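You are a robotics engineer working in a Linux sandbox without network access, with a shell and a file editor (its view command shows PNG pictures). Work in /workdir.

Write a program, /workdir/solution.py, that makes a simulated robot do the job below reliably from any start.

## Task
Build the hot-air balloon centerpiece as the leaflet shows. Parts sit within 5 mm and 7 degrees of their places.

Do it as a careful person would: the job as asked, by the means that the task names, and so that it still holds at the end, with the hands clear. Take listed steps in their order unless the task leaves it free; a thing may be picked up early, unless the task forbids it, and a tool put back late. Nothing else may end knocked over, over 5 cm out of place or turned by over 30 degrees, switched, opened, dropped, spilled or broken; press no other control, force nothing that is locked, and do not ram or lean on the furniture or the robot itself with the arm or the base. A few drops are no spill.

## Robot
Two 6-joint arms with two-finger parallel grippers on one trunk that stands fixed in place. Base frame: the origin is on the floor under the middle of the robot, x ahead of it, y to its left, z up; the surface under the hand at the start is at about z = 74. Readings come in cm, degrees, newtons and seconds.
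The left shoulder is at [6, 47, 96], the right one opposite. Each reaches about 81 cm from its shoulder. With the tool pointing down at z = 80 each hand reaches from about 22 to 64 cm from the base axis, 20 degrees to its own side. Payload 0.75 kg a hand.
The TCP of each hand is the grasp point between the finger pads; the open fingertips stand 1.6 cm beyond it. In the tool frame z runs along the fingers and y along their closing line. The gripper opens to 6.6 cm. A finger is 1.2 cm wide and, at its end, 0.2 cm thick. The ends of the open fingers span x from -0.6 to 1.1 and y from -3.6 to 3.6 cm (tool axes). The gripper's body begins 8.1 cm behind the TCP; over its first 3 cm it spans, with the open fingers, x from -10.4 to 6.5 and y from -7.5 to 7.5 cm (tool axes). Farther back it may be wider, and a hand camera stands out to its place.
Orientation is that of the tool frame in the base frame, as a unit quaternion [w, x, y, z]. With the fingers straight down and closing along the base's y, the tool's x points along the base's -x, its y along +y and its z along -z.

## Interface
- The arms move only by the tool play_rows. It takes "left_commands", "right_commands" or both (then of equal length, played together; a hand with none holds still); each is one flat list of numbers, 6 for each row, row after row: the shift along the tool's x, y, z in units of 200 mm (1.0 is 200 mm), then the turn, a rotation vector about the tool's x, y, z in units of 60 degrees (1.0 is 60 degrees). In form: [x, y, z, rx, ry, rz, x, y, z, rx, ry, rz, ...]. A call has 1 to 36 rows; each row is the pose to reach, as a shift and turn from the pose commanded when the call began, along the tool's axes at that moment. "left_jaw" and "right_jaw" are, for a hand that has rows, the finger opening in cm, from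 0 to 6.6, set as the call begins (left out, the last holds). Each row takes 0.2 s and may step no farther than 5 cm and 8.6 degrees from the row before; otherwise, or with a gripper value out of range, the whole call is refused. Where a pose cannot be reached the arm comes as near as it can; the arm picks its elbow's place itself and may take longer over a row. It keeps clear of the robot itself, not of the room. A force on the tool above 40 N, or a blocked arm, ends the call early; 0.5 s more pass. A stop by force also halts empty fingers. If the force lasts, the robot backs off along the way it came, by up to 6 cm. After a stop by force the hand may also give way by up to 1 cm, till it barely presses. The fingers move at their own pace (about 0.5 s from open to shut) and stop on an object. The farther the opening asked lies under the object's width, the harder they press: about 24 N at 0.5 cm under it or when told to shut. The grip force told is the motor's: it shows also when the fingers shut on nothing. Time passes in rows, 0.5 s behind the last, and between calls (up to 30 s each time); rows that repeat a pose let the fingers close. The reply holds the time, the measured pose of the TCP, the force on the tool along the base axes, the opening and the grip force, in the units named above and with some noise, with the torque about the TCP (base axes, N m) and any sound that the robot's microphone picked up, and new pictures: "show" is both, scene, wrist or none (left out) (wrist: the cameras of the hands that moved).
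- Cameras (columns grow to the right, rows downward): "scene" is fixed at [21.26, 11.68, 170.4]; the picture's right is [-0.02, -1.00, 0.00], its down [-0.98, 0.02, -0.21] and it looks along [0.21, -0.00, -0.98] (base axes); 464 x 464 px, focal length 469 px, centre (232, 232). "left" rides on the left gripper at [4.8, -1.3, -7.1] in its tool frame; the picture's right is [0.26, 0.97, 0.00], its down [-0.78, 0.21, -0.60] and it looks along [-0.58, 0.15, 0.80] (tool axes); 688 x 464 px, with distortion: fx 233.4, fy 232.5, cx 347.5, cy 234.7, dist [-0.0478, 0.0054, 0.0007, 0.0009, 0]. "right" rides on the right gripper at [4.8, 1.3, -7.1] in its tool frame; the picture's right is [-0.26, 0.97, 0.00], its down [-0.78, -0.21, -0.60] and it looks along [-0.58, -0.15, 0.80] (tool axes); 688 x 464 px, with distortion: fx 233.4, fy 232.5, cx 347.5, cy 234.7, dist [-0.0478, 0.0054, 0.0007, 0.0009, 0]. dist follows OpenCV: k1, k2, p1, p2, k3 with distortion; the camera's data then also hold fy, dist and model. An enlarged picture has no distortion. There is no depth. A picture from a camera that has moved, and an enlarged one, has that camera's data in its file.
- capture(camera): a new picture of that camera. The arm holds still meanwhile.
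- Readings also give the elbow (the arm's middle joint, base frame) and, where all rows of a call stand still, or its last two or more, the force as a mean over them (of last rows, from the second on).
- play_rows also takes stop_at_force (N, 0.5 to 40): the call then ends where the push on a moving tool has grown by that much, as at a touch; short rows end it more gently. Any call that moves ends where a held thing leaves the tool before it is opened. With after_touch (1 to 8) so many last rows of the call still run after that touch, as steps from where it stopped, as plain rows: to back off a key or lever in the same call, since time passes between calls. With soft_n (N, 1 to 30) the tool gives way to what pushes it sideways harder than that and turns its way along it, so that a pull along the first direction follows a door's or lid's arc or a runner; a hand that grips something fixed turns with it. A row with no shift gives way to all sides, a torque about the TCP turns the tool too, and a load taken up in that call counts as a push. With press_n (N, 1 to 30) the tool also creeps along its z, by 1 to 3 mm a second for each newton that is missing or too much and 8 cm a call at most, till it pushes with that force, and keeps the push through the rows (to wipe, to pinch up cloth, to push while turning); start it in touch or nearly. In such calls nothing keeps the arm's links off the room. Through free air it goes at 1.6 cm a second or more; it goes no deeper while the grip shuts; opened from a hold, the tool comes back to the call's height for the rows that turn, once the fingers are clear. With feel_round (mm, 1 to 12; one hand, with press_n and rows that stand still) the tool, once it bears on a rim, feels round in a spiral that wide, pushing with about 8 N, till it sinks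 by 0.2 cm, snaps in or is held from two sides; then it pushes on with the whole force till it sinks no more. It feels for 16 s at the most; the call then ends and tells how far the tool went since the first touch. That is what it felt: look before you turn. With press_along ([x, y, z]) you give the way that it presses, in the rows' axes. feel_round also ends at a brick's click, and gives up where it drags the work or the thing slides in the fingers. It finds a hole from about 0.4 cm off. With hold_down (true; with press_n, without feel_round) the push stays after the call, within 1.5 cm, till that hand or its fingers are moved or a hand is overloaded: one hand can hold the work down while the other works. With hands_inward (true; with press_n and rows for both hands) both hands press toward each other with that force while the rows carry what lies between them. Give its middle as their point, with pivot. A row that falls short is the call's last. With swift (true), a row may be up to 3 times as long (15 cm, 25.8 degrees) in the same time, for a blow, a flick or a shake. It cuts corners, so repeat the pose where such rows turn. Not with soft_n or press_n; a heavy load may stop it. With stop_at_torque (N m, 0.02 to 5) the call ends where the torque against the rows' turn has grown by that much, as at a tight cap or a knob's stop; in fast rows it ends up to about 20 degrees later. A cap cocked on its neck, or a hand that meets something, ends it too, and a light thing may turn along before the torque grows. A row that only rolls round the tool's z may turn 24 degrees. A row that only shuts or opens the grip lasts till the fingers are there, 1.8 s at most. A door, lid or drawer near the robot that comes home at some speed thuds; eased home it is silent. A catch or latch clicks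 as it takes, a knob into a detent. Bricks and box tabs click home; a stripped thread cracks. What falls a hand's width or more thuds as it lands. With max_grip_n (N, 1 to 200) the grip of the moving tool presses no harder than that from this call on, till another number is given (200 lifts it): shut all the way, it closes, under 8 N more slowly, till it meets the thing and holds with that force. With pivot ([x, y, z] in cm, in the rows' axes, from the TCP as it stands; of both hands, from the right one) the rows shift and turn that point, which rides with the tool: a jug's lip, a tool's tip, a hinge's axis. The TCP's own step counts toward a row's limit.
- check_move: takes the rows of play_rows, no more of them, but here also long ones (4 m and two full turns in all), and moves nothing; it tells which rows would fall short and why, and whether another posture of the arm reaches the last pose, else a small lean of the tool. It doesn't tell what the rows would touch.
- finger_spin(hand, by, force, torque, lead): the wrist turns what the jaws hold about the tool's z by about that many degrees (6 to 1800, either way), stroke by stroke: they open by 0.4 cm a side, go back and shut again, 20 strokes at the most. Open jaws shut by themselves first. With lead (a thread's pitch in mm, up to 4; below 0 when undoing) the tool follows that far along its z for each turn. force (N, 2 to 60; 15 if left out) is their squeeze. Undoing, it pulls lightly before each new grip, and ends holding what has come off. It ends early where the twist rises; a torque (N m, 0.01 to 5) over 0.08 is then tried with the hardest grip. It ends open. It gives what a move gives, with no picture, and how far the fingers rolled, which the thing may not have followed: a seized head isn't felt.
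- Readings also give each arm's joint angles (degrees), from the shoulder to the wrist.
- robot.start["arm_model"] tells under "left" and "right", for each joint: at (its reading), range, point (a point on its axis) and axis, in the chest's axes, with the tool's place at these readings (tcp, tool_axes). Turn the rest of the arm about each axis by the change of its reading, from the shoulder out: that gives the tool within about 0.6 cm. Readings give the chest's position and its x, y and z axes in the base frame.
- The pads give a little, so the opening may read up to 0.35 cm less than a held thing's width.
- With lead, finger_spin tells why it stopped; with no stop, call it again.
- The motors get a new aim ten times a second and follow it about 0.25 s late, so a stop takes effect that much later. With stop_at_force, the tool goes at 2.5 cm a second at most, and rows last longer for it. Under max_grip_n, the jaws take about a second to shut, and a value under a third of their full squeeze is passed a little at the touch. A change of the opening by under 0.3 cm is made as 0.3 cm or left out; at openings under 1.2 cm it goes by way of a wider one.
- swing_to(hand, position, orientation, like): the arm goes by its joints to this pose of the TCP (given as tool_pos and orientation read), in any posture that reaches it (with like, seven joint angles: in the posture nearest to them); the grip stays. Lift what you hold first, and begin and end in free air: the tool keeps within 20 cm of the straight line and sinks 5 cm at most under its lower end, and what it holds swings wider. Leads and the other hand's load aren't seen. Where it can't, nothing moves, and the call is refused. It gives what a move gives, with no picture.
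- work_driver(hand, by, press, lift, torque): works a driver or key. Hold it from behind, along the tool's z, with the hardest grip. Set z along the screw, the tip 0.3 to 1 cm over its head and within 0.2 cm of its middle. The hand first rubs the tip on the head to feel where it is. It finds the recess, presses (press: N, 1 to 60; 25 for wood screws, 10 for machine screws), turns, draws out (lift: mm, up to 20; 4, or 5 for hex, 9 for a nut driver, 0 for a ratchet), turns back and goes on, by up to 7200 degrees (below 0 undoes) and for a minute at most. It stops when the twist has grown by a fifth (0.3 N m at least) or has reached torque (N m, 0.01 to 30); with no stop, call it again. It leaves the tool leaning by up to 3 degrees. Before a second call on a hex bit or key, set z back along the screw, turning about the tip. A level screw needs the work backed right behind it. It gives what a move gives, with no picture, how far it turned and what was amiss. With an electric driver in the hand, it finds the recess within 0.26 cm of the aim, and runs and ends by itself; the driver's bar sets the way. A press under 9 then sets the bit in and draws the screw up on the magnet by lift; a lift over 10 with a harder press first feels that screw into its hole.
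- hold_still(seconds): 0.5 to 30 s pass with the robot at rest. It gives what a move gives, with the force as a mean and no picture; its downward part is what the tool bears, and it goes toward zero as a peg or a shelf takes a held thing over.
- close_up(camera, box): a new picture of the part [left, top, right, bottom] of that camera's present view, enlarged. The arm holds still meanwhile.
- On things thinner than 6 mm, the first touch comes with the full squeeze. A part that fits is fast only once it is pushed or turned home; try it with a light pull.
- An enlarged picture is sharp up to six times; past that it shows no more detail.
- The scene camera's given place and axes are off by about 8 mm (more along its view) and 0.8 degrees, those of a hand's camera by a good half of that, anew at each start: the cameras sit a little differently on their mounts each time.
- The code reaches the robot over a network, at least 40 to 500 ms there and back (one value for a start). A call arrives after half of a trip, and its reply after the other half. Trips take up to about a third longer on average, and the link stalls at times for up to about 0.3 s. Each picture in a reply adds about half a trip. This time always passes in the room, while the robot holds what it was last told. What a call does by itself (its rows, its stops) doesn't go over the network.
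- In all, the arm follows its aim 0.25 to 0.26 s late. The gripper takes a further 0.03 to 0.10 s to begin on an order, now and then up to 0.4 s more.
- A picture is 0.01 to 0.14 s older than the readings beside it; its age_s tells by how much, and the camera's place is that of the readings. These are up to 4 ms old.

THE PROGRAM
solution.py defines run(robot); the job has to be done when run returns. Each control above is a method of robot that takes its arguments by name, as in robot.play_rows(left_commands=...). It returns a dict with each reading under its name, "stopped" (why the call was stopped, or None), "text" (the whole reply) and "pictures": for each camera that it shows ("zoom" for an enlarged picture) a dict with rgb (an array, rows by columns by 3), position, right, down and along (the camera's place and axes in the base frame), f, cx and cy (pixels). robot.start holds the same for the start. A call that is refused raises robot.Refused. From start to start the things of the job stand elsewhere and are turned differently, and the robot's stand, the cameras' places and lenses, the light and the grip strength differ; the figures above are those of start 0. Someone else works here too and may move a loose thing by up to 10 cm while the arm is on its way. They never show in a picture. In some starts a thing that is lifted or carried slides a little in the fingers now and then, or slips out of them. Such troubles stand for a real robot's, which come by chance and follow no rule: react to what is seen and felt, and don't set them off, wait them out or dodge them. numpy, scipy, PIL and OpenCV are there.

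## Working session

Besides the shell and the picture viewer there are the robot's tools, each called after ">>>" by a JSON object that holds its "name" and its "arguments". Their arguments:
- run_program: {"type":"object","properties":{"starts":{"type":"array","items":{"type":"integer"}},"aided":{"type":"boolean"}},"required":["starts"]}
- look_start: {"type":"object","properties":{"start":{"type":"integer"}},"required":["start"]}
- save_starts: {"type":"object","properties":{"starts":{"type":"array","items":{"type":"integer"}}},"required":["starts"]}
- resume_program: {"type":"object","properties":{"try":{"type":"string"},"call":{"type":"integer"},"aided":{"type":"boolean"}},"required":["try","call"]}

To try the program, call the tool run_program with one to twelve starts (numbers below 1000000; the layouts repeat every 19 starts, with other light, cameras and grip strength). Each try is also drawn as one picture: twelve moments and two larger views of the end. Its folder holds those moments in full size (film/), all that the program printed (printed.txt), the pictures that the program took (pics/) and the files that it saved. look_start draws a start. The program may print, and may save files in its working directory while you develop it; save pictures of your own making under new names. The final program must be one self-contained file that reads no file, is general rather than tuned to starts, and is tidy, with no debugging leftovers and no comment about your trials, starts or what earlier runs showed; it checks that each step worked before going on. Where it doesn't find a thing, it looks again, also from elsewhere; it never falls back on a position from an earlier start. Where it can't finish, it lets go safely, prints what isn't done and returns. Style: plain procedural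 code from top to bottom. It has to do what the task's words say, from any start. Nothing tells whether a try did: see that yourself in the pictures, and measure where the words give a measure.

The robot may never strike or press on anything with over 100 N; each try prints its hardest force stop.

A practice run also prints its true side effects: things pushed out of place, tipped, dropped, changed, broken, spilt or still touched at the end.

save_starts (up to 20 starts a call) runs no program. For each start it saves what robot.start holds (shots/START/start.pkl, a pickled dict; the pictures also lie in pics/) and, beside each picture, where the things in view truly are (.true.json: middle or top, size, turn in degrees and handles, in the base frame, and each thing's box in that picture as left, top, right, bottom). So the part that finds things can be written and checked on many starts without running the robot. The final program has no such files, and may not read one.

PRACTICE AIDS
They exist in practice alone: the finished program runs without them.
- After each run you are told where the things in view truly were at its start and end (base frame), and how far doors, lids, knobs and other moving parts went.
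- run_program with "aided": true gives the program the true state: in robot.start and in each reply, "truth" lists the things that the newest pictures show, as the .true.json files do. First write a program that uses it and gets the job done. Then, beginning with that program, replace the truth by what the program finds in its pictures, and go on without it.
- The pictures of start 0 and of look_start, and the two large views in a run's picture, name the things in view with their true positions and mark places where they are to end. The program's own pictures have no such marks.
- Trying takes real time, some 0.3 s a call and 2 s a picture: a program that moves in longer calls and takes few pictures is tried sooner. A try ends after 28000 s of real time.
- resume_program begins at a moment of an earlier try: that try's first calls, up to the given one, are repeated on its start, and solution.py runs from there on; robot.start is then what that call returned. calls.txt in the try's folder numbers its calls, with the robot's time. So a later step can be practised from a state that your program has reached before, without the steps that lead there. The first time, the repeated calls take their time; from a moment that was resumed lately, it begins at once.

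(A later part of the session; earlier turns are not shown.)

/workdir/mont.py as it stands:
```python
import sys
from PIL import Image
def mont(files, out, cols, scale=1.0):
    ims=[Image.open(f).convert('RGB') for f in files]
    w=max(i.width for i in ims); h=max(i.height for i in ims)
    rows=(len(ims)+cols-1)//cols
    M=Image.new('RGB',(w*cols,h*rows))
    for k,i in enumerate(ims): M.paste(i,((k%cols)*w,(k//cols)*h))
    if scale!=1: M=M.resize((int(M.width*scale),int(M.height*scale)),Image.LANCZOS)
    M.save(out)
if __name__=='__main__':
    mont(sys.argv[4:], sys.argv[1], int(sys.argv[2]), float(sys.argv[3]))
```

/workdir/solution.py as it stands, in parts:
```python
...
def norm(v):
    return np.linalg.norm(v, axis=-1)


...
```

View /workdir/runs/042_start307/film.png

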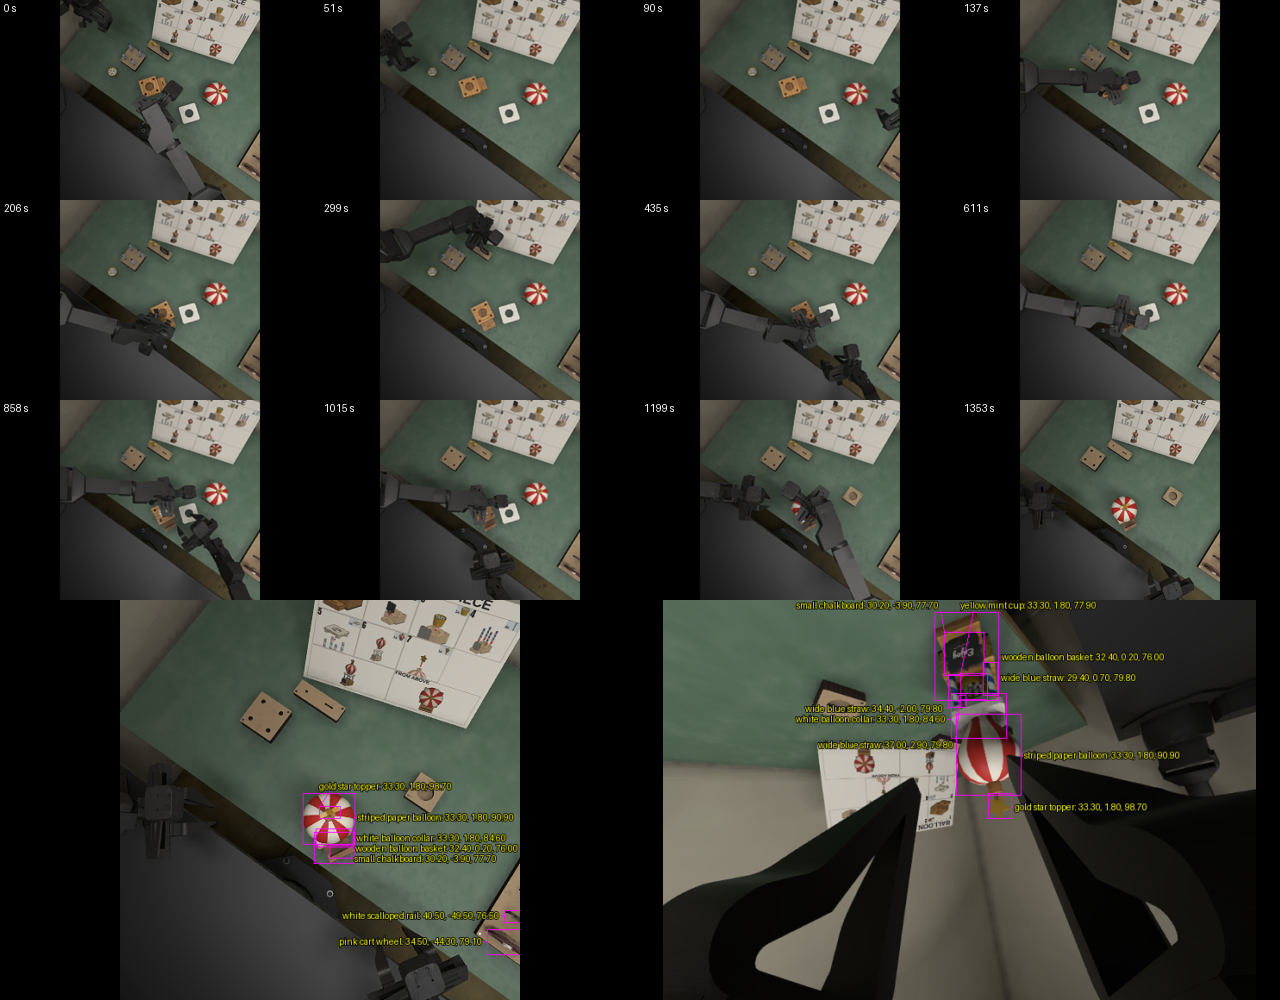

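>>> {"name": "run_program", "arguments": {"starts": [312,313,314,315,316,317,318,319,320,321,322,323], "aided": false}}

```text
start 312: the program ran to its end; ended at 1309 s after 433 calls; force stops 0; side effects: none; picture: runs/043_start312/film.png
truly, at the start (base frame, cm): wooden balloon basket middle [46.5, 12.2, 76.0], turned 22.0 degrees; yellow mint cup middle [41.4, -1.4, 75.7], turned -83.0 degrees; wide blue straw middle [43.9, 31.6, 79.4], turned -90.0 degrees; wide blue straw middle [49.1, 31.6, 79.4], turned -90.0 degrees; wide blue straw middle [43.9, 26.4, 79.4], turned -90.0 degrees; wide blue straw middle [49.1, 26.4, 79.4], turned -90.0 degrees; white balloon collar middle [38.0, -12.7, 74.9], turned -45.0 degrees; striped paper balloon middle [53.0, -12.5, 81.3], turned -90.0 degrees; gold star topper middle [57.5, 24.8, 77.4], turned -90.0 degrees; small chalkboard middle [57.5, 18.2, 77.9], turned -90.0 degrees
truly, at the end (base frame, cm): wooden balloon basket middle [33.7, 0.6, 76.0], turned -30.0 degrees; yellow mint cup middle [34.6, 2.2, 77.9], turned -106.0 degrees; wide blue straw middle [33.6, 6.0, 79.8], turned -125.0 degrees; wide blue straw middle [38.4, 3.3, 79.8], turned -125.0 degrees; wide blue straw middle [30.8, 1.2, 79.8], turned -144.0 degrees; wide blue straw middle [35.7, -1.6, 79.8], turned -131.0 degrees; white balloon collar middle [34.6, 2.2, 84.6], turned -29.0 degrees; striped paper balloon middle [34.7, 2.2, 90.9], turned -30.0 degrees; gold star topper middle [34.7, 2.2, 98.7], turned -31.0 degrees; small chalkboard middle [31.4, -3.5, 77.7], turned -30.0 degrees; white scalloped rail middle [40.5, -49.5, 76.5], turned -90.0 degrees; white cart upright middle [53.0, -45.0, 81.7], turned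 -90.0 degrees
The centerpiece is built.

start 313: the program ran to its end; ended at 1244 s after 479 calls; force stops 0; side effects: none; picture: runs/043_start313/film.png
truly, at the start (base frame, cm): wooden balloon basket middle [37.5, 4.6, 76.0], turned -97.0 degrees; yellow mint cup middle [48.7, -6.9, 75.7], turned 138.0 degrees; wide blue straw middle [38.9, 26.6, 79.4], turned -90.0 degrees; wide blue straw middle [44.1, 26.6, 79.4], turned -90.0 degrees; wide blue straw middle [38.9, 21.4, 79.4], turned -90.0 degrees; wide blue straw middle [44.1, 21.4, 79.4], turned -90.0 degrees; white balloon collar middle [34.0, -19.9, 74.9], turned -80.0 degrees; striped paper balloon middle [48.0, -17.5, 81.3], turned -90.0 degrees; gold star topper middle [52.5, 19.8, 77.4], turned -90.0 degrees; small chalkboard middle [52.5, 13.2, 77.9], turned -90.0 degrees; leaflet middle [73.5, 12.0, 87.3], turned -93.0 degrees
truly, at the end (base frame, cm): wooden balloon basket middle [33.6, 0.0, 76.0], turned -32.0 degrees; yellow mint cup middle [34.6, 1.6, 77.9], turned -123.0 degrees; wide blue straw middle [33.7, 5.4, 79.8], turned -128.0 degrees; wide blue straw middle [38.4, 2.5, 79.8], turned -123.0 degrees; wide blue straw middle [30.7, 0.7, 79.8], turned -98.0 degrees; wide blue straw middle [35.5, -2.3, 79.8], turned -95.0 degrees; white balloon collar middle [34.5, 1.6, 84.6], turned -122.0 degrees; striped paper balloon middle [34.6, 1.6, 90.9], turned -33.0 degrees; gold star topper middle [34.6, 1.6, 98.7], turned -30.0 degrees; small chalkboard middle [31.1, -4.0, 77.7], turned -32.0 degrees
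The centerpiece is built.

start 314: the program ran to its end; ended at 1274 s after 450 calls; force stops 0; side effects: none; picture: runs/043_start314/film.png
truly, at the start (base frame, cm): wooden balloon basket middle [46.8, 1.4, 76.0], turned -107.0 degrees; yellow mint cup middle [31.5, 16.5, 75.7], turned -106.0 degrees; wide blue straw middle [38.9, 26.6, 79.4], turned -90.0 degrees; wide blue straw middle [44.1, 26.6, 79.4], turned -90.0 degrees; wide blue straw middle [38.9, 21.4, 79.4], turned -90.0 degrees; wide blue straw middle [44.1, 21.4, 79.4], turned -90.0 degrees; white balloon collar middle [33.4, -19.7, 74.9], turned 65.0 degrees; striped paper balloon middle [48.0, -17.5, 81.3], turned -90.0 degrees; gold star topper middle [52.5, 19.8, 77.4], turned -90.0 degrees; small chalkboard middle [52.5, 13.2, 77.9], turned -90.0 degrees; leaflet middle [70.7, 9.4, 87.3], turned -107.0 degrees
truly, at the end (base frame, cm): wooden balloon basket middle [33.4, 0.6, 76.0], turned -31.0 degrees; yellow mint cup middle [34.3, 2.2, 77.9], turned -98.0 degrees; wide blue straw middle [33.4, 6.0, 79.8], turned -100.0 degrees; wide blue straw middle [38.2, 3.1, 79.8], turned -96.0 degrees; wide blue straw middle [30.5, 1.2, 79.8], turned -116.0 degrees; wide blue straw middle [35.3, -1.7, 79.8], turned -118.0 degrees; white balloon collar middle [34.3, 2.2, 84.6], turned 59.0 degrees; striped paper balloon middle [34.4, 2.2, 90.9], turned -31.0 degrees; gold star topper middle [34.4, 2.1, 98.7], turned -31.0 degrees; small chalkboard middle [31.0, -3.4, 77.7], turned -31.0 degrees
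The centerpiece is built.

start 315: the program ran to its end; ended at 1192 s after 478 calls; force stops 0; side effects: none; picture: runs/043_start315/film.png
truly, at the start (base frame, cm): wooden balloon basket middle [49.0, -1.0, 76.0], turned 132.0 degrees; yellow mint cup middle [37.2, -9.0, 75.7], turned -101.0 degrees; wide blue straw middle [38.9, 26.6, 79.4], turned -90.0 degrees; wide blue straw middle [44.1, 26.6, 79.4], turned -90.0 degrees; wide blue straw middle [38.9, 21.4, 79.4], turned -90.0 degrees; wide blue straw middle [44.1, 21.4, 79.4], turned -90.0 degrees; white balloon collar middle [32.1, -18.8, 74.9], turned -134.0 degrees; striped paper balloon middle [48.0, -17.5, 81.3], turned -90.0 degrees; gold star topper middle [52.5, 19.8, 77.4], turned -90.0 degrees; small chalkboard middle [52.5, 13.2, 77.9], turned -90.0 degrees; leaflet middle [69.1, 1.5, 87.3], turned -85.0 degrees; white cart upright middle [48.0, -50.0, 81.7], turned -90.0 degrees; pink cart wheel middle [29.5, -49.3, 79.1], turned -90.0 degrees
truly, at the end (base frame, cm): wooden balloon basket middle [33.6, 0.6, 76.0], turned -31.0 degrees; yellow mint cup middle [34.6, 2.1, 77.9], turned -96.0 degrees; wide blue straw middle [33.6, 6.1, 79.8], turned -99.0 degrees; wide blue straw middle [38.4, 3.2, 79.8], turned -126.0 degrees; wide blue straw middle [30.7, 1.3, 79.8], turned -116.0 degrees; wide blue straw middle [35.5, -1.6, 79.8], turned -117.0 degrees; white balloon collar middle [34.5, 2.2, 84.6], turned -121.0 degrees; striped paper balloon middle [34.6, 2.2, 90.9], turned -29.0 degrees; gold star topper middle [34.6, 2.2, 98.7], turned -32.0 degrees; small chalkboard middle [31.2, -3.3, 77.7], turned -31.0 degrees; pink cart wheel middle [29.5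, -49.3, 79.1], turned -90.0 degrees
The centerpiece is built.

start 316: the program ran to its end; ended at 1231 s after 460 calls; force stops 0; side effects: none; picture: runs/043_start316/film.png
truly, at the start (base frame, cm): wooden balloon basket middle [47.6, 2.8, 76.0], turned 70.0 degrees; yellow mint cup middle [33.5, 0.3, 75.7], turned 133.0 degrees; wide blue straw middle [38.9, 26.6, 79.4], turned -90.0 degrees; wide blue straw middle [44.1, 26.6, 79.4], turned -90.0 degrees; wide blue straw middle [38.9, 21.4, 79.4], turned -90.0 degrees; wide blue straw middle [44.1, 21.4, 79.4], turned -90.0 degrees; white balloon collar middle [31.7, -17.7, 74.9], turned 168.0 degrees; striped paper balloon middle [48.0, -17.5, 81.3], turned -90.0 degrees; gold star topper middle [52.5, 19.8, 77.4], turned -90.0 degrees; small chalkboard middle [52.5, 13.2, 77.9], turned -90.0 degrees; leaflet middle [70.5, 9.4, 87.3], turned -76.0 degrees
truly, at the end (base frame, cm): wooden balloon basket middle [33.6, 0.0, 76.0], turned -30.0 degrees; yellow mint cup middle [34.4, 1.6, 77.9], turned 123.0 degrees; wide blue straw middle [33.5, 5.5, 79.8], turned -97.0 degrees; wide blue straw middle [38.3, 2.7, 79.8], turned -125.0 degrees; wide blue straw middle [30.7, 0.6, 79.8], turned -122.0 degrees; wide blue straw middle [35.5, -2.2, 79.8], turned -117.0 degrees; white balloon collar middle [34.5, 1.6, 84.6], turned 150.0 degrees; striped paper balloon middle [34.5, 1.6, 90.9], turned -30.0 degrees; gold star topper middle [34.6, 1.6, 98.7], turned -30.0 degrees; small chalkboard middle [31.2, -4.0, 77.7], turned -30.0 degrees; pink cart wheel middle [29.5, -49.3, 79.1], turned -90.0 degrees; white cart upright middle [48.0, -50.0, 81.7], turned -90.0 degrees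; white scalloped rail middle [35.5, -54.5, 76.5], turned -90.0 degrees
The centerpiece is built.

start 317: the program ran to its end; ended at 1181 s after 462 calls; force stops 0; side effects: none; picture: runs/043_start317/film.png
truly, at the start (base frame, cm): wooden balloon basket middle [41.6, 7.7, 76.0], turned -11.0 degrees; yellow mint cup middle [52.3, -2.6, 75.7], turned -98.0 degrees; wide blue straw middle [38.9, 26.6, 79.4], turned -90.0 degrees; wide blue straw middle [44.1, 26.6, 79.4], turned -90.0 degrees; wide blue straw middle [38.9, 21.4, 79.4], turned -90.0 degrees; wide blue straw middle [44.1, 21.4, 79.4], turned -90.0 degrees; white balloon collar middle [35.9, -25.2, 74.9], turned -92.0 degrees; striped paper balloon middle [48.0, -17.5, 81.3], turned -90.0 degrees; gold star topper middle [52.5, 19.8, 77.4], turned -90.0 degrees; small chalkboard middle [52.5, 13.2, 77.9], turned -90.0 degrees; leaflet middle [74.1, 0.4, 87.3], turned -86.0 degrees
truly, at the end (base frame, cm): wooden balloon basket middle [33.6, 0.4, 76.0], turned -29.0 degrees; yellow mint cup middle [34.4, 2.0, 77.9], turned -94.0 degrees; wide blue straw middle [33.4, 5.9, 79.8], turned -124.0 degrees; wide blue straw middle [38.3, 3.1, 79.8], turned -123.0 degrees; wide blue straw middle [30.6, 1.0, 79.8], turned -97.0 degrees; wide blue straw middle [35.5, -1.8, 79.8], turned -97.0 degrees; white balloon collar middle [34.5, 2.1, 84.6], turned -119.0 degrees; striped paper balloon middle [34.4, 2.1, 90.9], turned -29.0 degrees; gold star topper middle [34.4, 2.1, 98.7], turned -29.0 degrees; small chalkboard middle [31.3, -3.6, 77.7], turned -29.0 degrees; pink cart wheel middle [29.5, -49.3, 79.1], turned -90.0 degrees; white cart upright middle [48.0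, -50.0, 81.7], turned -90.0 degrees
The centerpiece is built.

start 318: the program ran to its end; ended at 1287 s after 513 calls; force stops 0; side effects: none; picture: runs/043_start318/film.png
truly, at the start (base frame, cm): wooden balloon basket middle [32.9, 2.3, 76.0], turned -140.0 degrees; yellow mint cup middle [32.4, 16.2, 75.7], turned 165.0 degrees; wide blue straw middle [38.9, 26.6, 79.4], turned -90.0 degrees; wide blue straw middle [44.1, 26.6, 79.4], turned -90.0 degrees; wide blue straw middle [38.9, 21.4, 79.4], turned -90.0 degrees; wide blue straw middle [44.1, 21.4, 79.4], turned -90.0 degrees; white balloon collar middle [33.9, -20.9, 74.9], turned 95.0 degrees; striped paper balloon middle [48.0, -17.5, 81.3], turned -90.0 degrees; gold star topper middle [52.5, 19.8, 77.4], turned -90.0 degrees; small chalkboard middle [52.5, 13.2, 77.9], turned -90.0 degrees; leaflet middle [66.5, 2.4, 87.3], turned -84.0 degrees
truly, at the end (base frame, cm): wooden balloon basket middle [33.5, 0.0, 76.0], turned -31.0 degrees; yellow mint cup middle [34.4, 1.6, 77.9], turned 179.0 degrees; wide blue straw middle [33.5, 5.4, 79.8], turned -95.0 degrees; wide blue straw middle [38.3, 2.5, 79.8], turned -125.0 degrees; wide blue straw middle [30.6, 0.6, 79.8], turned -120.0 degrees; wide blue straw middle [35.4, -2.3, 79.8], turned -96.0 degrees; white balloon collar middle [34.5, 1.6, 84.6], turned 149.0 degrees; striped paper balloon middle [34.5, 1.6, 90.9], turned -31.0 degrees; gold star topper middle [34.5, 1.6, 98.7], turned -31.0 degrees; small chalkboard middle [31.1, -4.0, 77.7], turned -31.0 degrees
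The centerpiece is built.

start 319: the program ran to its end; ended at 1157 s after 454 calls; force stops 0; side effects: none; picture: runs/043_start319/film.png
truly, at the start (base frame, cm): wooden balloon basket middle [42.4, 2.6, 76.0], turned 9.0 degrees; yellow mint cup middle [58.0, 28.0, 75.7], turned -167.0 degrees; wide blue straw middle [38.9, 26.6, 79.4], turned -90.0 degrees; wide blue straw middle [44.1, 26.6, 79.4], turned -90.0 degrees; wide blue straw middle [38.9, 21.4, 79.4], turned -90.0 degrees; wide blue straw middle [44.1, 21.4, 79.4], turned -90.0 degrees; white balloon collar middle [35.5, -26.1, 74.9], turned 8.0 degrees; striped paper balloon middle [48.0, -17.5, 81.3], turned -90.0 degrees; gold star topper middle [52.5, 19.8, 77.4], turned -90.0 degrees; small chalkboard middle [52.5, 13.2, 77.9], turned -90.0 degrees; leaflet middle [68.9, -4.9, 87.3], turned -91.0 degrees
truly, at the end (base frame, cm): wooden balloon basket middle [33.4, 1.0, 76.0], turned -31.0 degrees; yellow mint cup middle [34.4, 2.7, 77.9], turned 166.0 degrees; wide blue straw middle [33.5, 6.4, 79.8], turned -99.0 degrees; wide blue straw middle [38.2, 3.5, 79.8], turned -127.0 degrees; wide blue straw middle [30.5, 1.6, 79.8], turned -117.0 degrees; wide blue straw middle [35.3, -1.3, 79.8], turned -97.0 degrees; white balloon collar middle [34.4, 2.5, 84.6], turned 58.0 degrees; striped paper balloon middle [34.4, 2.6, 90.9], turned -32.0 degrees; gold star topper middle [34.4, 2.6, 98.7], turned -32.0 degrees; small chalkboard middle [31.0, -3.0, 77.7], turned -31.0 degrees; pink cart wheel middle [29.5, -49.3, 79.1], turned -90.0 degrees
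The centerpiece is built.

start 320: the program ran to its end; ended at 1089 s after 450 calls; force stops 0; side effects: none; picture: runs/043_start320/film.png
truly, at the start (base frame, cm): wooden balloon basket middle [35.6, -2.0, 76.0], turned -51.0 degrees; yellow mint cup middle [49.4, 4.0, 75.7], turned -139.0 degrees; wide blue straw middle [38.9, 26.6, 79.4], turned -90.0 degrees; wide blue straw middle [44.1, 26.6, 79.4], turned -90.0 degrees; wide blue straw middle [38.9, 21.4, 79.4], turned -90.0 degrees; wide blue straw middle [44.1, 21.4, 79.4], turned -90.0 degrees; white balloon collar middle [36.4, -21.1, 74.9], turned -167.0 degrees; striped paper balloon middle [48.0, -17.5, 81.3], turned -90.0 degrees; gold star topper middle [52.5, 19.8, 77.4], turned -90.0 degrees; small chalkboard middle [52.5, 13.2, 77.9], turned -90.0 degrees
truly, at the end (base frame, cm): wooden balloon basket middle [33.3, -0.1, 76.0], turned -31.0 degrees; yellow mint cup middle [34.2, 1.6, 77.9], turned -151.0 degrees; wide blue straw middle [33.3, 5.4, 79.8], turned -126.0 degrees; wide blue straw middle [38.1, 2.5, 79.8], turned -125.0 degrees; wide blue straw middle [30.4, 0.5, 79.8], turned -98.0 degrees; wide blue straw middle [35.2, -2.3, 79.8], turned -97.0 degrees; white balloon collar middle [34.2, 1.5, 84.6], turned 149.0 degrees; striped paper balloon middle [34.2, 1.5, 90.9], turned -31.0 degrees; gold star topper middle [34.2, 1.5, 98.7], turned -31.0 degrees; small chalkboard middle [30.9, -4.1, 77.7], turned -31.0 degrees
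The centerpiece is built.

start 321: the program ran to its end; ended at 1135 s after 478 calls; force stops 0; side effects: none; picture: runs/043_start321/film.png
truly, at the start (base frame, cm): wooden balloon basket middle [50.3, 4.2, 76.0], turned -45.0 degrees; yellow mint cup middle [48.5, 16.0, 75.7], turned 67.0 degrees; wide blue straw middle [43.9, 31.6, 79.4], turned -90.0 degrees; wide blue straw middle [49.1, 31.6, 79.4], turned -90.0 degrees; wide blue straw middle [43.9, 26.4, 79.4], turned -90.0 degrees; wide blue straw middle [49.1, 26.4, 79.4], turned -90.0 degrees; white balloon collar middle [33.3, -0.5, 74.9], turned 16.0 degrees; striped paper balloon middle [53.0, -12.5, 81.3], turned -90.0 degrees; gold star topper middle [57.5, 24.8, 77.4], turned -90.0 degrees; small chalkboard middle [57.5, 18.2, 77.9], turned -90.0 degrees; leaflet middle [74.7, 13.8, 87.3], turned -77.0 degrees
truly, at the end (base frame, cm): wooden balloon basket middle [33.9, 0.8, 76.0], turned -31.0 degrees; yellow mint cup middle [34.9, 2.3, 77.9], turned 60.0 degrees; wide blue straw middle [33.9, 6.2, 79.8], turned -138.0 degrees; wide blue straw middle [38.7, 3.3, 79.8], turned -125.0 degrees; wide blue straw middle [31.0, 1.4, 79.8], turned -116.0 degrees; wide blue straw middle [35.8, -1.5, 79.8], turned -126.0 degrees; white balloon collar middle [34.8, 2.3, 84.6], turned -31.0 degrees; striped paper balloon middle [34.9, 2.3, 90.9], turned -32.0 degrees; gold star topper middle [34.9, 2.3, 98.7], turned -31.0 degrees; small chalkboard middle [31.5, -3.2, 77.7], turned -32.0 degrees
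The centerpiece is built.

start 322: the program ran to its end; ended at 1581 s after 523 calls; force stops 0; side effects: none; picture: runs/043_start322/film.png
truly, at the start (base frame, cm): wooden balloon basket middle [51.7, 3.4, 76.0], turned 111.0 degrees; yellow mint cup middle [44.7, 16.6, 75.7], turned -17.0 degrees; wide blue straw middle [43.9, 31.6, 79.4], turned -90.0 degrees; wide blue straw middle [49.1, 31.6, 79.4], turned -90.0 degrees; wide blue straw middle [43.9, 26.4, 79.4], turned -90.0 degrees; wide blue straw middle [49.1, 26.4, 79.4], turned -90.0 degrees; white balloon collar middle [34.8, -11.9, 74.9], turned 150.0 degrees; striped paper balloon middle [53.0, -12.5, 81.3], turned -90.0 degrees; gold star topper middle [57.5, 24.8, 77.4], turned -90.0 degrees; small chalkboard middle [57.5, 18.2, 77.9], turned -90.0 degrees; pink cart wheel middle [34.5, -44.3, 79.1], turned -90.0 degrees
truly, at the end (base frame, cm): wooden balloon basket middle [32.2, 2.2, 76.0], turned -29.0 degrees; yellow mint cup middle [33.0, 3.9, 77.9], turned -48.0 degrees; wide blue straw middle [31.9, 7.6, 79.8], turned -141.0 degrees; wide blue straw middle [36.9, 4.9, 79.8], turned -122.0 degrees; wide blue straw middle [29.3, 2.7, 79.8], turned -116.0 degrees; wide blue straw middle [34.2, 0.0, 79.8], turned -142.0 degrees; white balloon collar middle [33.0, 3.8, 84.6], turned 61.0 degrees; striped paper balloon middle [33.0, 3.8, 90.9], turned -29.0 degrees; gold star topper middle [33.0, 3.8, 98.7], turned -29.0 degrees; small chalkboard middle [30.0, -1.9, 77.7], turned -28.0 degrees; pink cart wheel middle [34.5, -44.3, 79.1], turned -90.0 degrees; white scalloped rail middle [40.5, -49.5, 76.5], turned -90.0 degrees
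The centerpiece is built.

start 323: the program ran to its end; ended at 1091 s after 451 calls; force stops 0; side effects: none; picture: runs/043_start323/film.png
truly, at the start (base frame, cm): wooden balloon basket middle [34.8, 10.7, 76.0], turned 6.0 degrees; yellow mint cup middle [33.8, 30.9, 75.7], turned 61.0 degrees; wide blue straw middle [43.9, 31.6, 79.4], turned -90.0 degrees; wide blue straw middle [49.1, 31.6, 79.4], turned -90.0 degrees; wide blue straw middle [43.9, 26.4, 79.4], turned -90.0 degrees; wide blue straw middle [49.1, 26.4, 79.4], turned -90.0 degrees; white balloon collar middle [48.8, 0.2, 74.9], turned 168.0 degrees; striped paper balloon middle [53.0, -12.5, 81.3], turned -90.0 degrees; gold star topper middle [57.5, 24.8, 77.4], turned -90.0 degrees; small chalkboard middle [57.5, 18.2, 77.9], turned -90.0 degrees; leaflet middle [74.8, 11.1, 87.3], turned -78.0 degrees
truly, at the end (base frame, cm): wooden balloon basket middle [33.6, -0.4, 76.0], turned -31.0 degrees; yellow mint cup middle [34.5, 1.2, 77.9], turned 30.0 degrees; wide blue straw middle [33.6, 5.1, 79.8], turned -127.0 degrees; wide blue straw middle [38.4, 2.1, 79.8], turned -127.0 degrees; wide blue straw middle [30.7, 0.3, 79.8], turned -127.0 degrees; wide blue straw middle [35.5, -2.6, 79.8], turned -127.0 degrees; white balloon collar middle [34.5, 1.2, 84.6], turned 149.0 degrees; striped paper balloon middle [34.6, 1.2, 90.9], turned -31.0 degrees; gold star topper middle [34.5, 1.2, 98.7], turned -31.0 degrees; small chalkboard middle [31.1, -4.4, 77.7], turned -31.0 degrees
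The centerpiece is built.
```

```bash
cd /workdir; cat > tmp/meas.py <<'E'
import numpy as np
# basket x y yaw | cup | 4 straws | collar x y yaw | balloon x y yaw | star x y yaw | board x y yaw
D='''300 33.8 .6 -30 34.7 2.3 33.7 6.0 38.5 3.2 30.9 1.2 35.7 -1.6 34.7 2.2 59 34.8 2.2 -31 34.8 2.2 -31 31.4 -3.4 -30
301 33.4 -.1 -31 34.3 1.5 33.3 5.3 38.1 2.4 30.5 .4 35.3 -2.4 34.3 1.4 149 34.4 1.5 -32 34.3 1.5 -31 31.0 -4.2 -31
302 33.7 .6 -30 34.5 2.2 33.6 6.1 38.5 3.2 30.8 1.2 35.7 -1.6 34.7 2.2 150 34.7 2.2 -30 34.8 2.3 -30 31.4 -3.4 -30
303 32.4 1.5 -27 33.2 3.1 32.0 6.9 37.0 4.4 29.5 2.0 34.4 -.6 33.3 3.2 153 33.3 3.1 -28 33.3 3.1 -27 30.3 -2.6 -27
304 33.9 -1.0 -30 34.8 .6 33.8 4.4 38.6 1.6 31.0 -.4 35.8 -3.3 34.8 .6 150 34.9 .6 -31 34.9 .6 -30 31.6 -5.1 -31
305 33.5 .4 -31 34.5 2.1 33.5 5.8 38.3 2.9 30.6 1.0 35.4 -1.9 34.5 2.0 149 34.5 2.0 -31 34.5 2.0 -31 31.2 -3.6 -31
306 33.4 .7 -30 34.4 2.3 33.3 6.1 38.2 3.3 30.5 1.3 35.4 -1.6 34.4 2.3 150 34.4 2.3 -31 34.5 2.3 -30 31.1 -3.3 -30
307 32.4 .2 -29 33.3 1.8 32.1 5.6 37.0 2.9 29.4 .7 34.4 -2.0 33.3 1.8 -29 33.3 1.8 -28 33.3 1.8 -30 30.2 -3.9 -28
308 33.6 .4 -29 34.5 2.1 33.3 5.8 38.3 3.1 30.6 .9 35.6 -1.8 34.5 2.0 61 34.5 2.0 -29 34.6 2.0 -28 31.4 -3.7 -29
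309 33.4 0 -30 34.4 1.5 33.3 5.4 38.2 2.6 30.5 .6 35.4 -2.2 34.4 1.6 -120 34.4 1.6 -31 34.4 1.6 -30 31.1 -4.0 -30
310 33.7 .6 -31 34.6 2.3 33.7 6.0 38.5 3.1 30.8 1.2 35.6 -1.7 34.6 2.2 149 34.6 2.2 -32 34.6 2.3 -31 31.3 -3.4 -31
311 33.6 4.4 -29 34.5 6.1 33.4 9.8 38.3 7.1 30.7 4.9 35.6 2.2 34.5 6.0 151 34.5 6.0 -28 34.5 6.0 -29 31.4 .3 -29
312 33.7 .6 -30 34.6 2.2 33.6 6.0 38.4 3.3 30.8 1.2 35.7 -1.6 34.6 2.2 -29 34.7 2.2 -30 34.7 2.2 -31 31.4 -3.5 -30
313 33.6 0 -32 34.6 1.6 33.7 5.4 38.4 2.5 30.7 .7 35.5 -2.3 34.5 1.6 -122 34.6 1.6 -33 34.6 1.6 -30 31.1 -4.0 -32
314 33.4 .6 -31 34.3 2.2 33.4 6.0 38.2 3.1 30.5 1.2 35.3 -1.7 34.3 2.2 59 34.4 2.2 -31 34.4 2.1 -31 31.0 -3.4 -31
315 33.6 .6 -31 34.6 2.1 33.6 6.1 38.4 3.2 30.7 1.3 35.5 -1.6 34.5 2.2 -121 34.6 2.2 -29 34.6 2.2 -32 31.2 -3.3 -31
316 33.6 0 -30 34.4 1.6 33.5 5.5 38.3 2.7 30.7 .6 35.5 -2.2 34.5 1.6 150 34.5 1.6 -30 34.6 1.6 -30 31.2 -4.0 -30
317 33.6 .4 -29 34.4 2.0 33.4 5.9 38.3 3.1 30.6 1.0 35.5 -1.8 34.5 2.1 -119 34.4 2.1 -29 34.4 2.1 -29 31.3 -3.6 -29
318 33.5 0 -31 34.4 1.6 33.5 5.4 38.3 2.5 30.6 .6 35.4 -2.3 34.5 1.6 149 34.5 1.6 -31 34.5 1.6 -31 31.1 -4.0 -31
319 33.4 1.0 -31 34.4 2.7 33.5 6.4 38.2 3.5 30.5 1.6 35.3 -1.3 34.4 2.5 58 34.4 2.6 -32 34.4 2.6 -32 31.0 -3.0 -31
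320 33.3 -.1 -31 34.2 1.6 33.3 5.4 38.1 2.5 30.4 .5 35.2 -2.3 34.2 1.5 149 34.2 1.5 -31 34.2 1.5 -31 30.9 -4.1 -31
321 33.9 .8 -31 34.9 2.3 33.9 6.2 38.7 3.3 31.0 1.4 35.8 -1.5 34.8 2.3 -31 34.9 2.3 -32 34.9 2.3 -31 31.5 -3.2 -32
322 32.2 2.2 -29 33.0 3.9 31.9 7.6 36.9 4.9 29.3 2.7 34.2 0 33.0 3.8 61 33.0 3.8 -29 33.0 3.8 -29 30.0 -1.9 -28
323 33.6 -.4 -31 34.5 1.2 33.6 5.1 38.4 2.1 30.7 .3 35.5 -2.6 34.5 1.2 149 34.6 1.2 -31 34.5 1.2 -31 31.1 -4.4 -31'''
A=np.array([[float(v) for v in l.split()] for l in D.split('\n')])
L=[]
for r in A:
    a=np.radians(r[3]); R=np.array([[np.cos(a),np.sin(a)],[-np.sin(a),np.cos(a)]])
    L.append([R@(r[i:i+2]-r[1:3]) for i in (4,6,8,10,12,14,17,20,23)])
L=np.array(L); m=np.median(L,0); c=np.array([0,m[1:5,1].mean()])
want=np.array([c,c+(-2.8,2.8),c+(2.8,2.8),c+(-2.8,-2.8),c+(2.8,-2.8),c,c,c,(0,m[8,1])])
for n,w,e in zip('cup s1 s2 s3 s4 collar balloon star board'.split(),want,np.linalg.norm(L-want,axis=2).max(0)): print(n,w.round(2),'worst mm',round(e*10,1))
print('yaw: collar',np.abs((A[:,16]-A[:,3]+45)%90-45).max(),'balloon',np.abs(A[:,19]-A[:,3]).max(),'star',np.abs(A[:,22]-A[:,3]).max(),'board',np.abs(A[:,25]-A[:,3]).max())
E
python3 tmp/meas.py; python3 mont.py tmp/ends.png 6 0.5 runs/04[23]_start*/film/11_*; md5sum solution.py runs/042_start300/solution.py runs/043_start323/solution.py; grep -n "open(\|pickle\|truth\|imread\|imwrite\|print(" solution.py
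```

```text
cup [0.   1.84] worst mm 1.3
s1 [-2.8   4.64] worst mm 1.1
s2 [2.8  4.64] worst mm 1.0
s3 [-2.8  -0.96] worst mm 1.2
s4 [ 2.8  -0.96] worst mm 0.9
collar [0.   1.84] worst mm 0.9
balloon [0.   1.84] worst mm 1.3
star [0.   1.84] worst mm 2.1
board [ 0.   -4.66] worst mm 1.0
yaw: collar 1.0 balloon 2.0 star 2.0 board 1.0
1d38c4cbe7ca29782ee822d4bcf7e90c  solution.py
1d38c4cbe7ca29782ee822d4bcf7e90c  runs/042_start300/solution.py
1d38c4cbe7ca29782ee822d4bcf7e90c  runs/043_start323/solution.py
1954:        print("I have to stop:", trouble)
1960:    print("Not in place: " + ", ".join(undone) if undone else "The centerpiece is built.")
```

View /workdir/runs/043_start322/film.png

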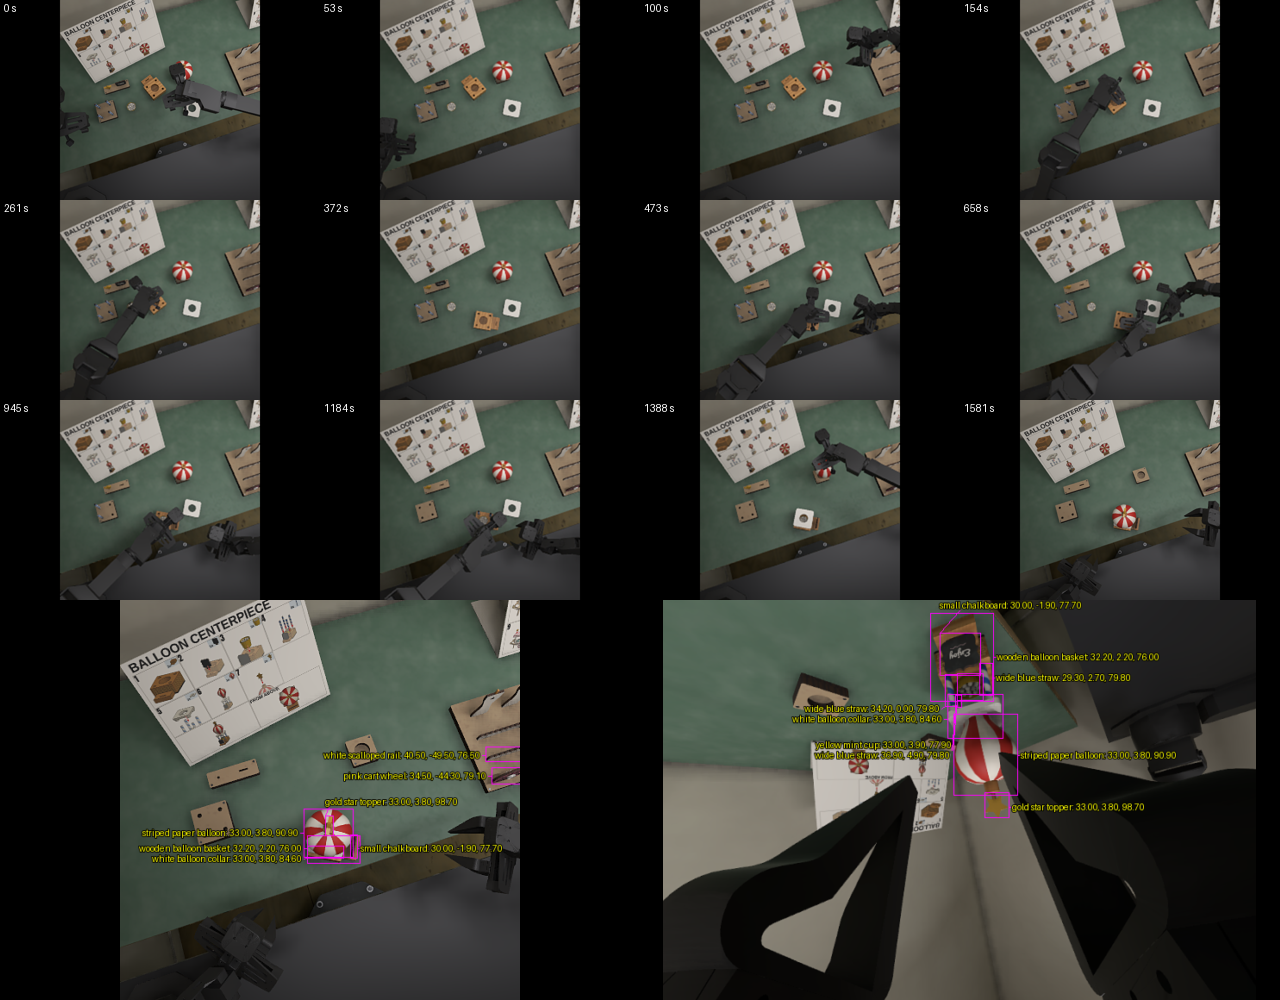

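View /workdir/tmp/ends.png

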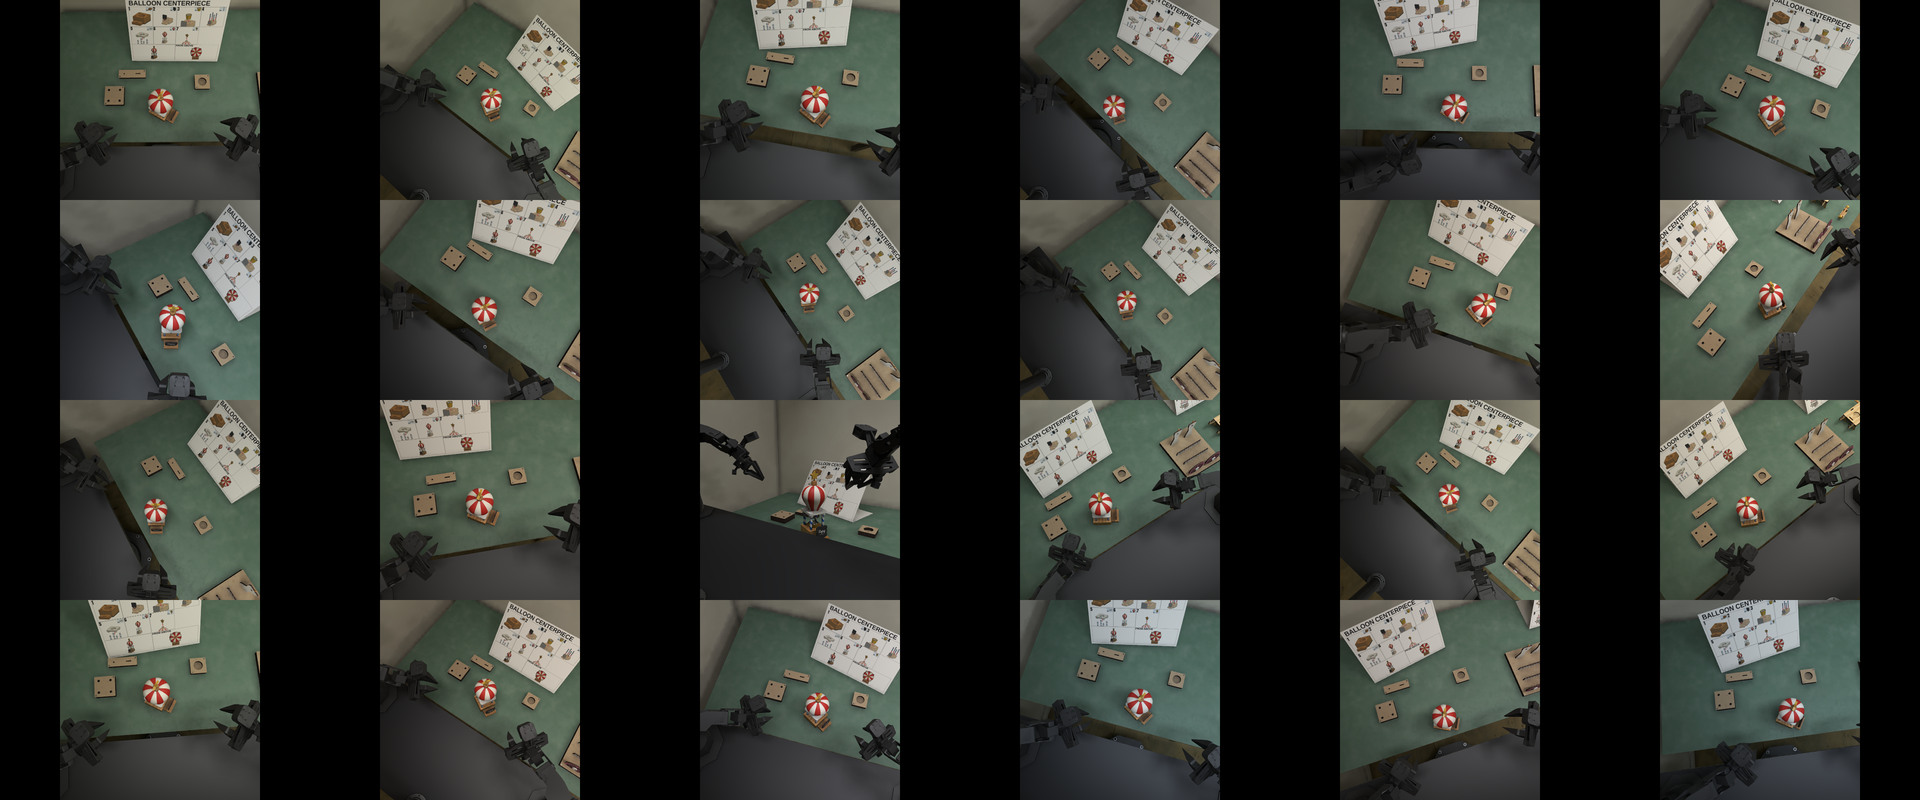

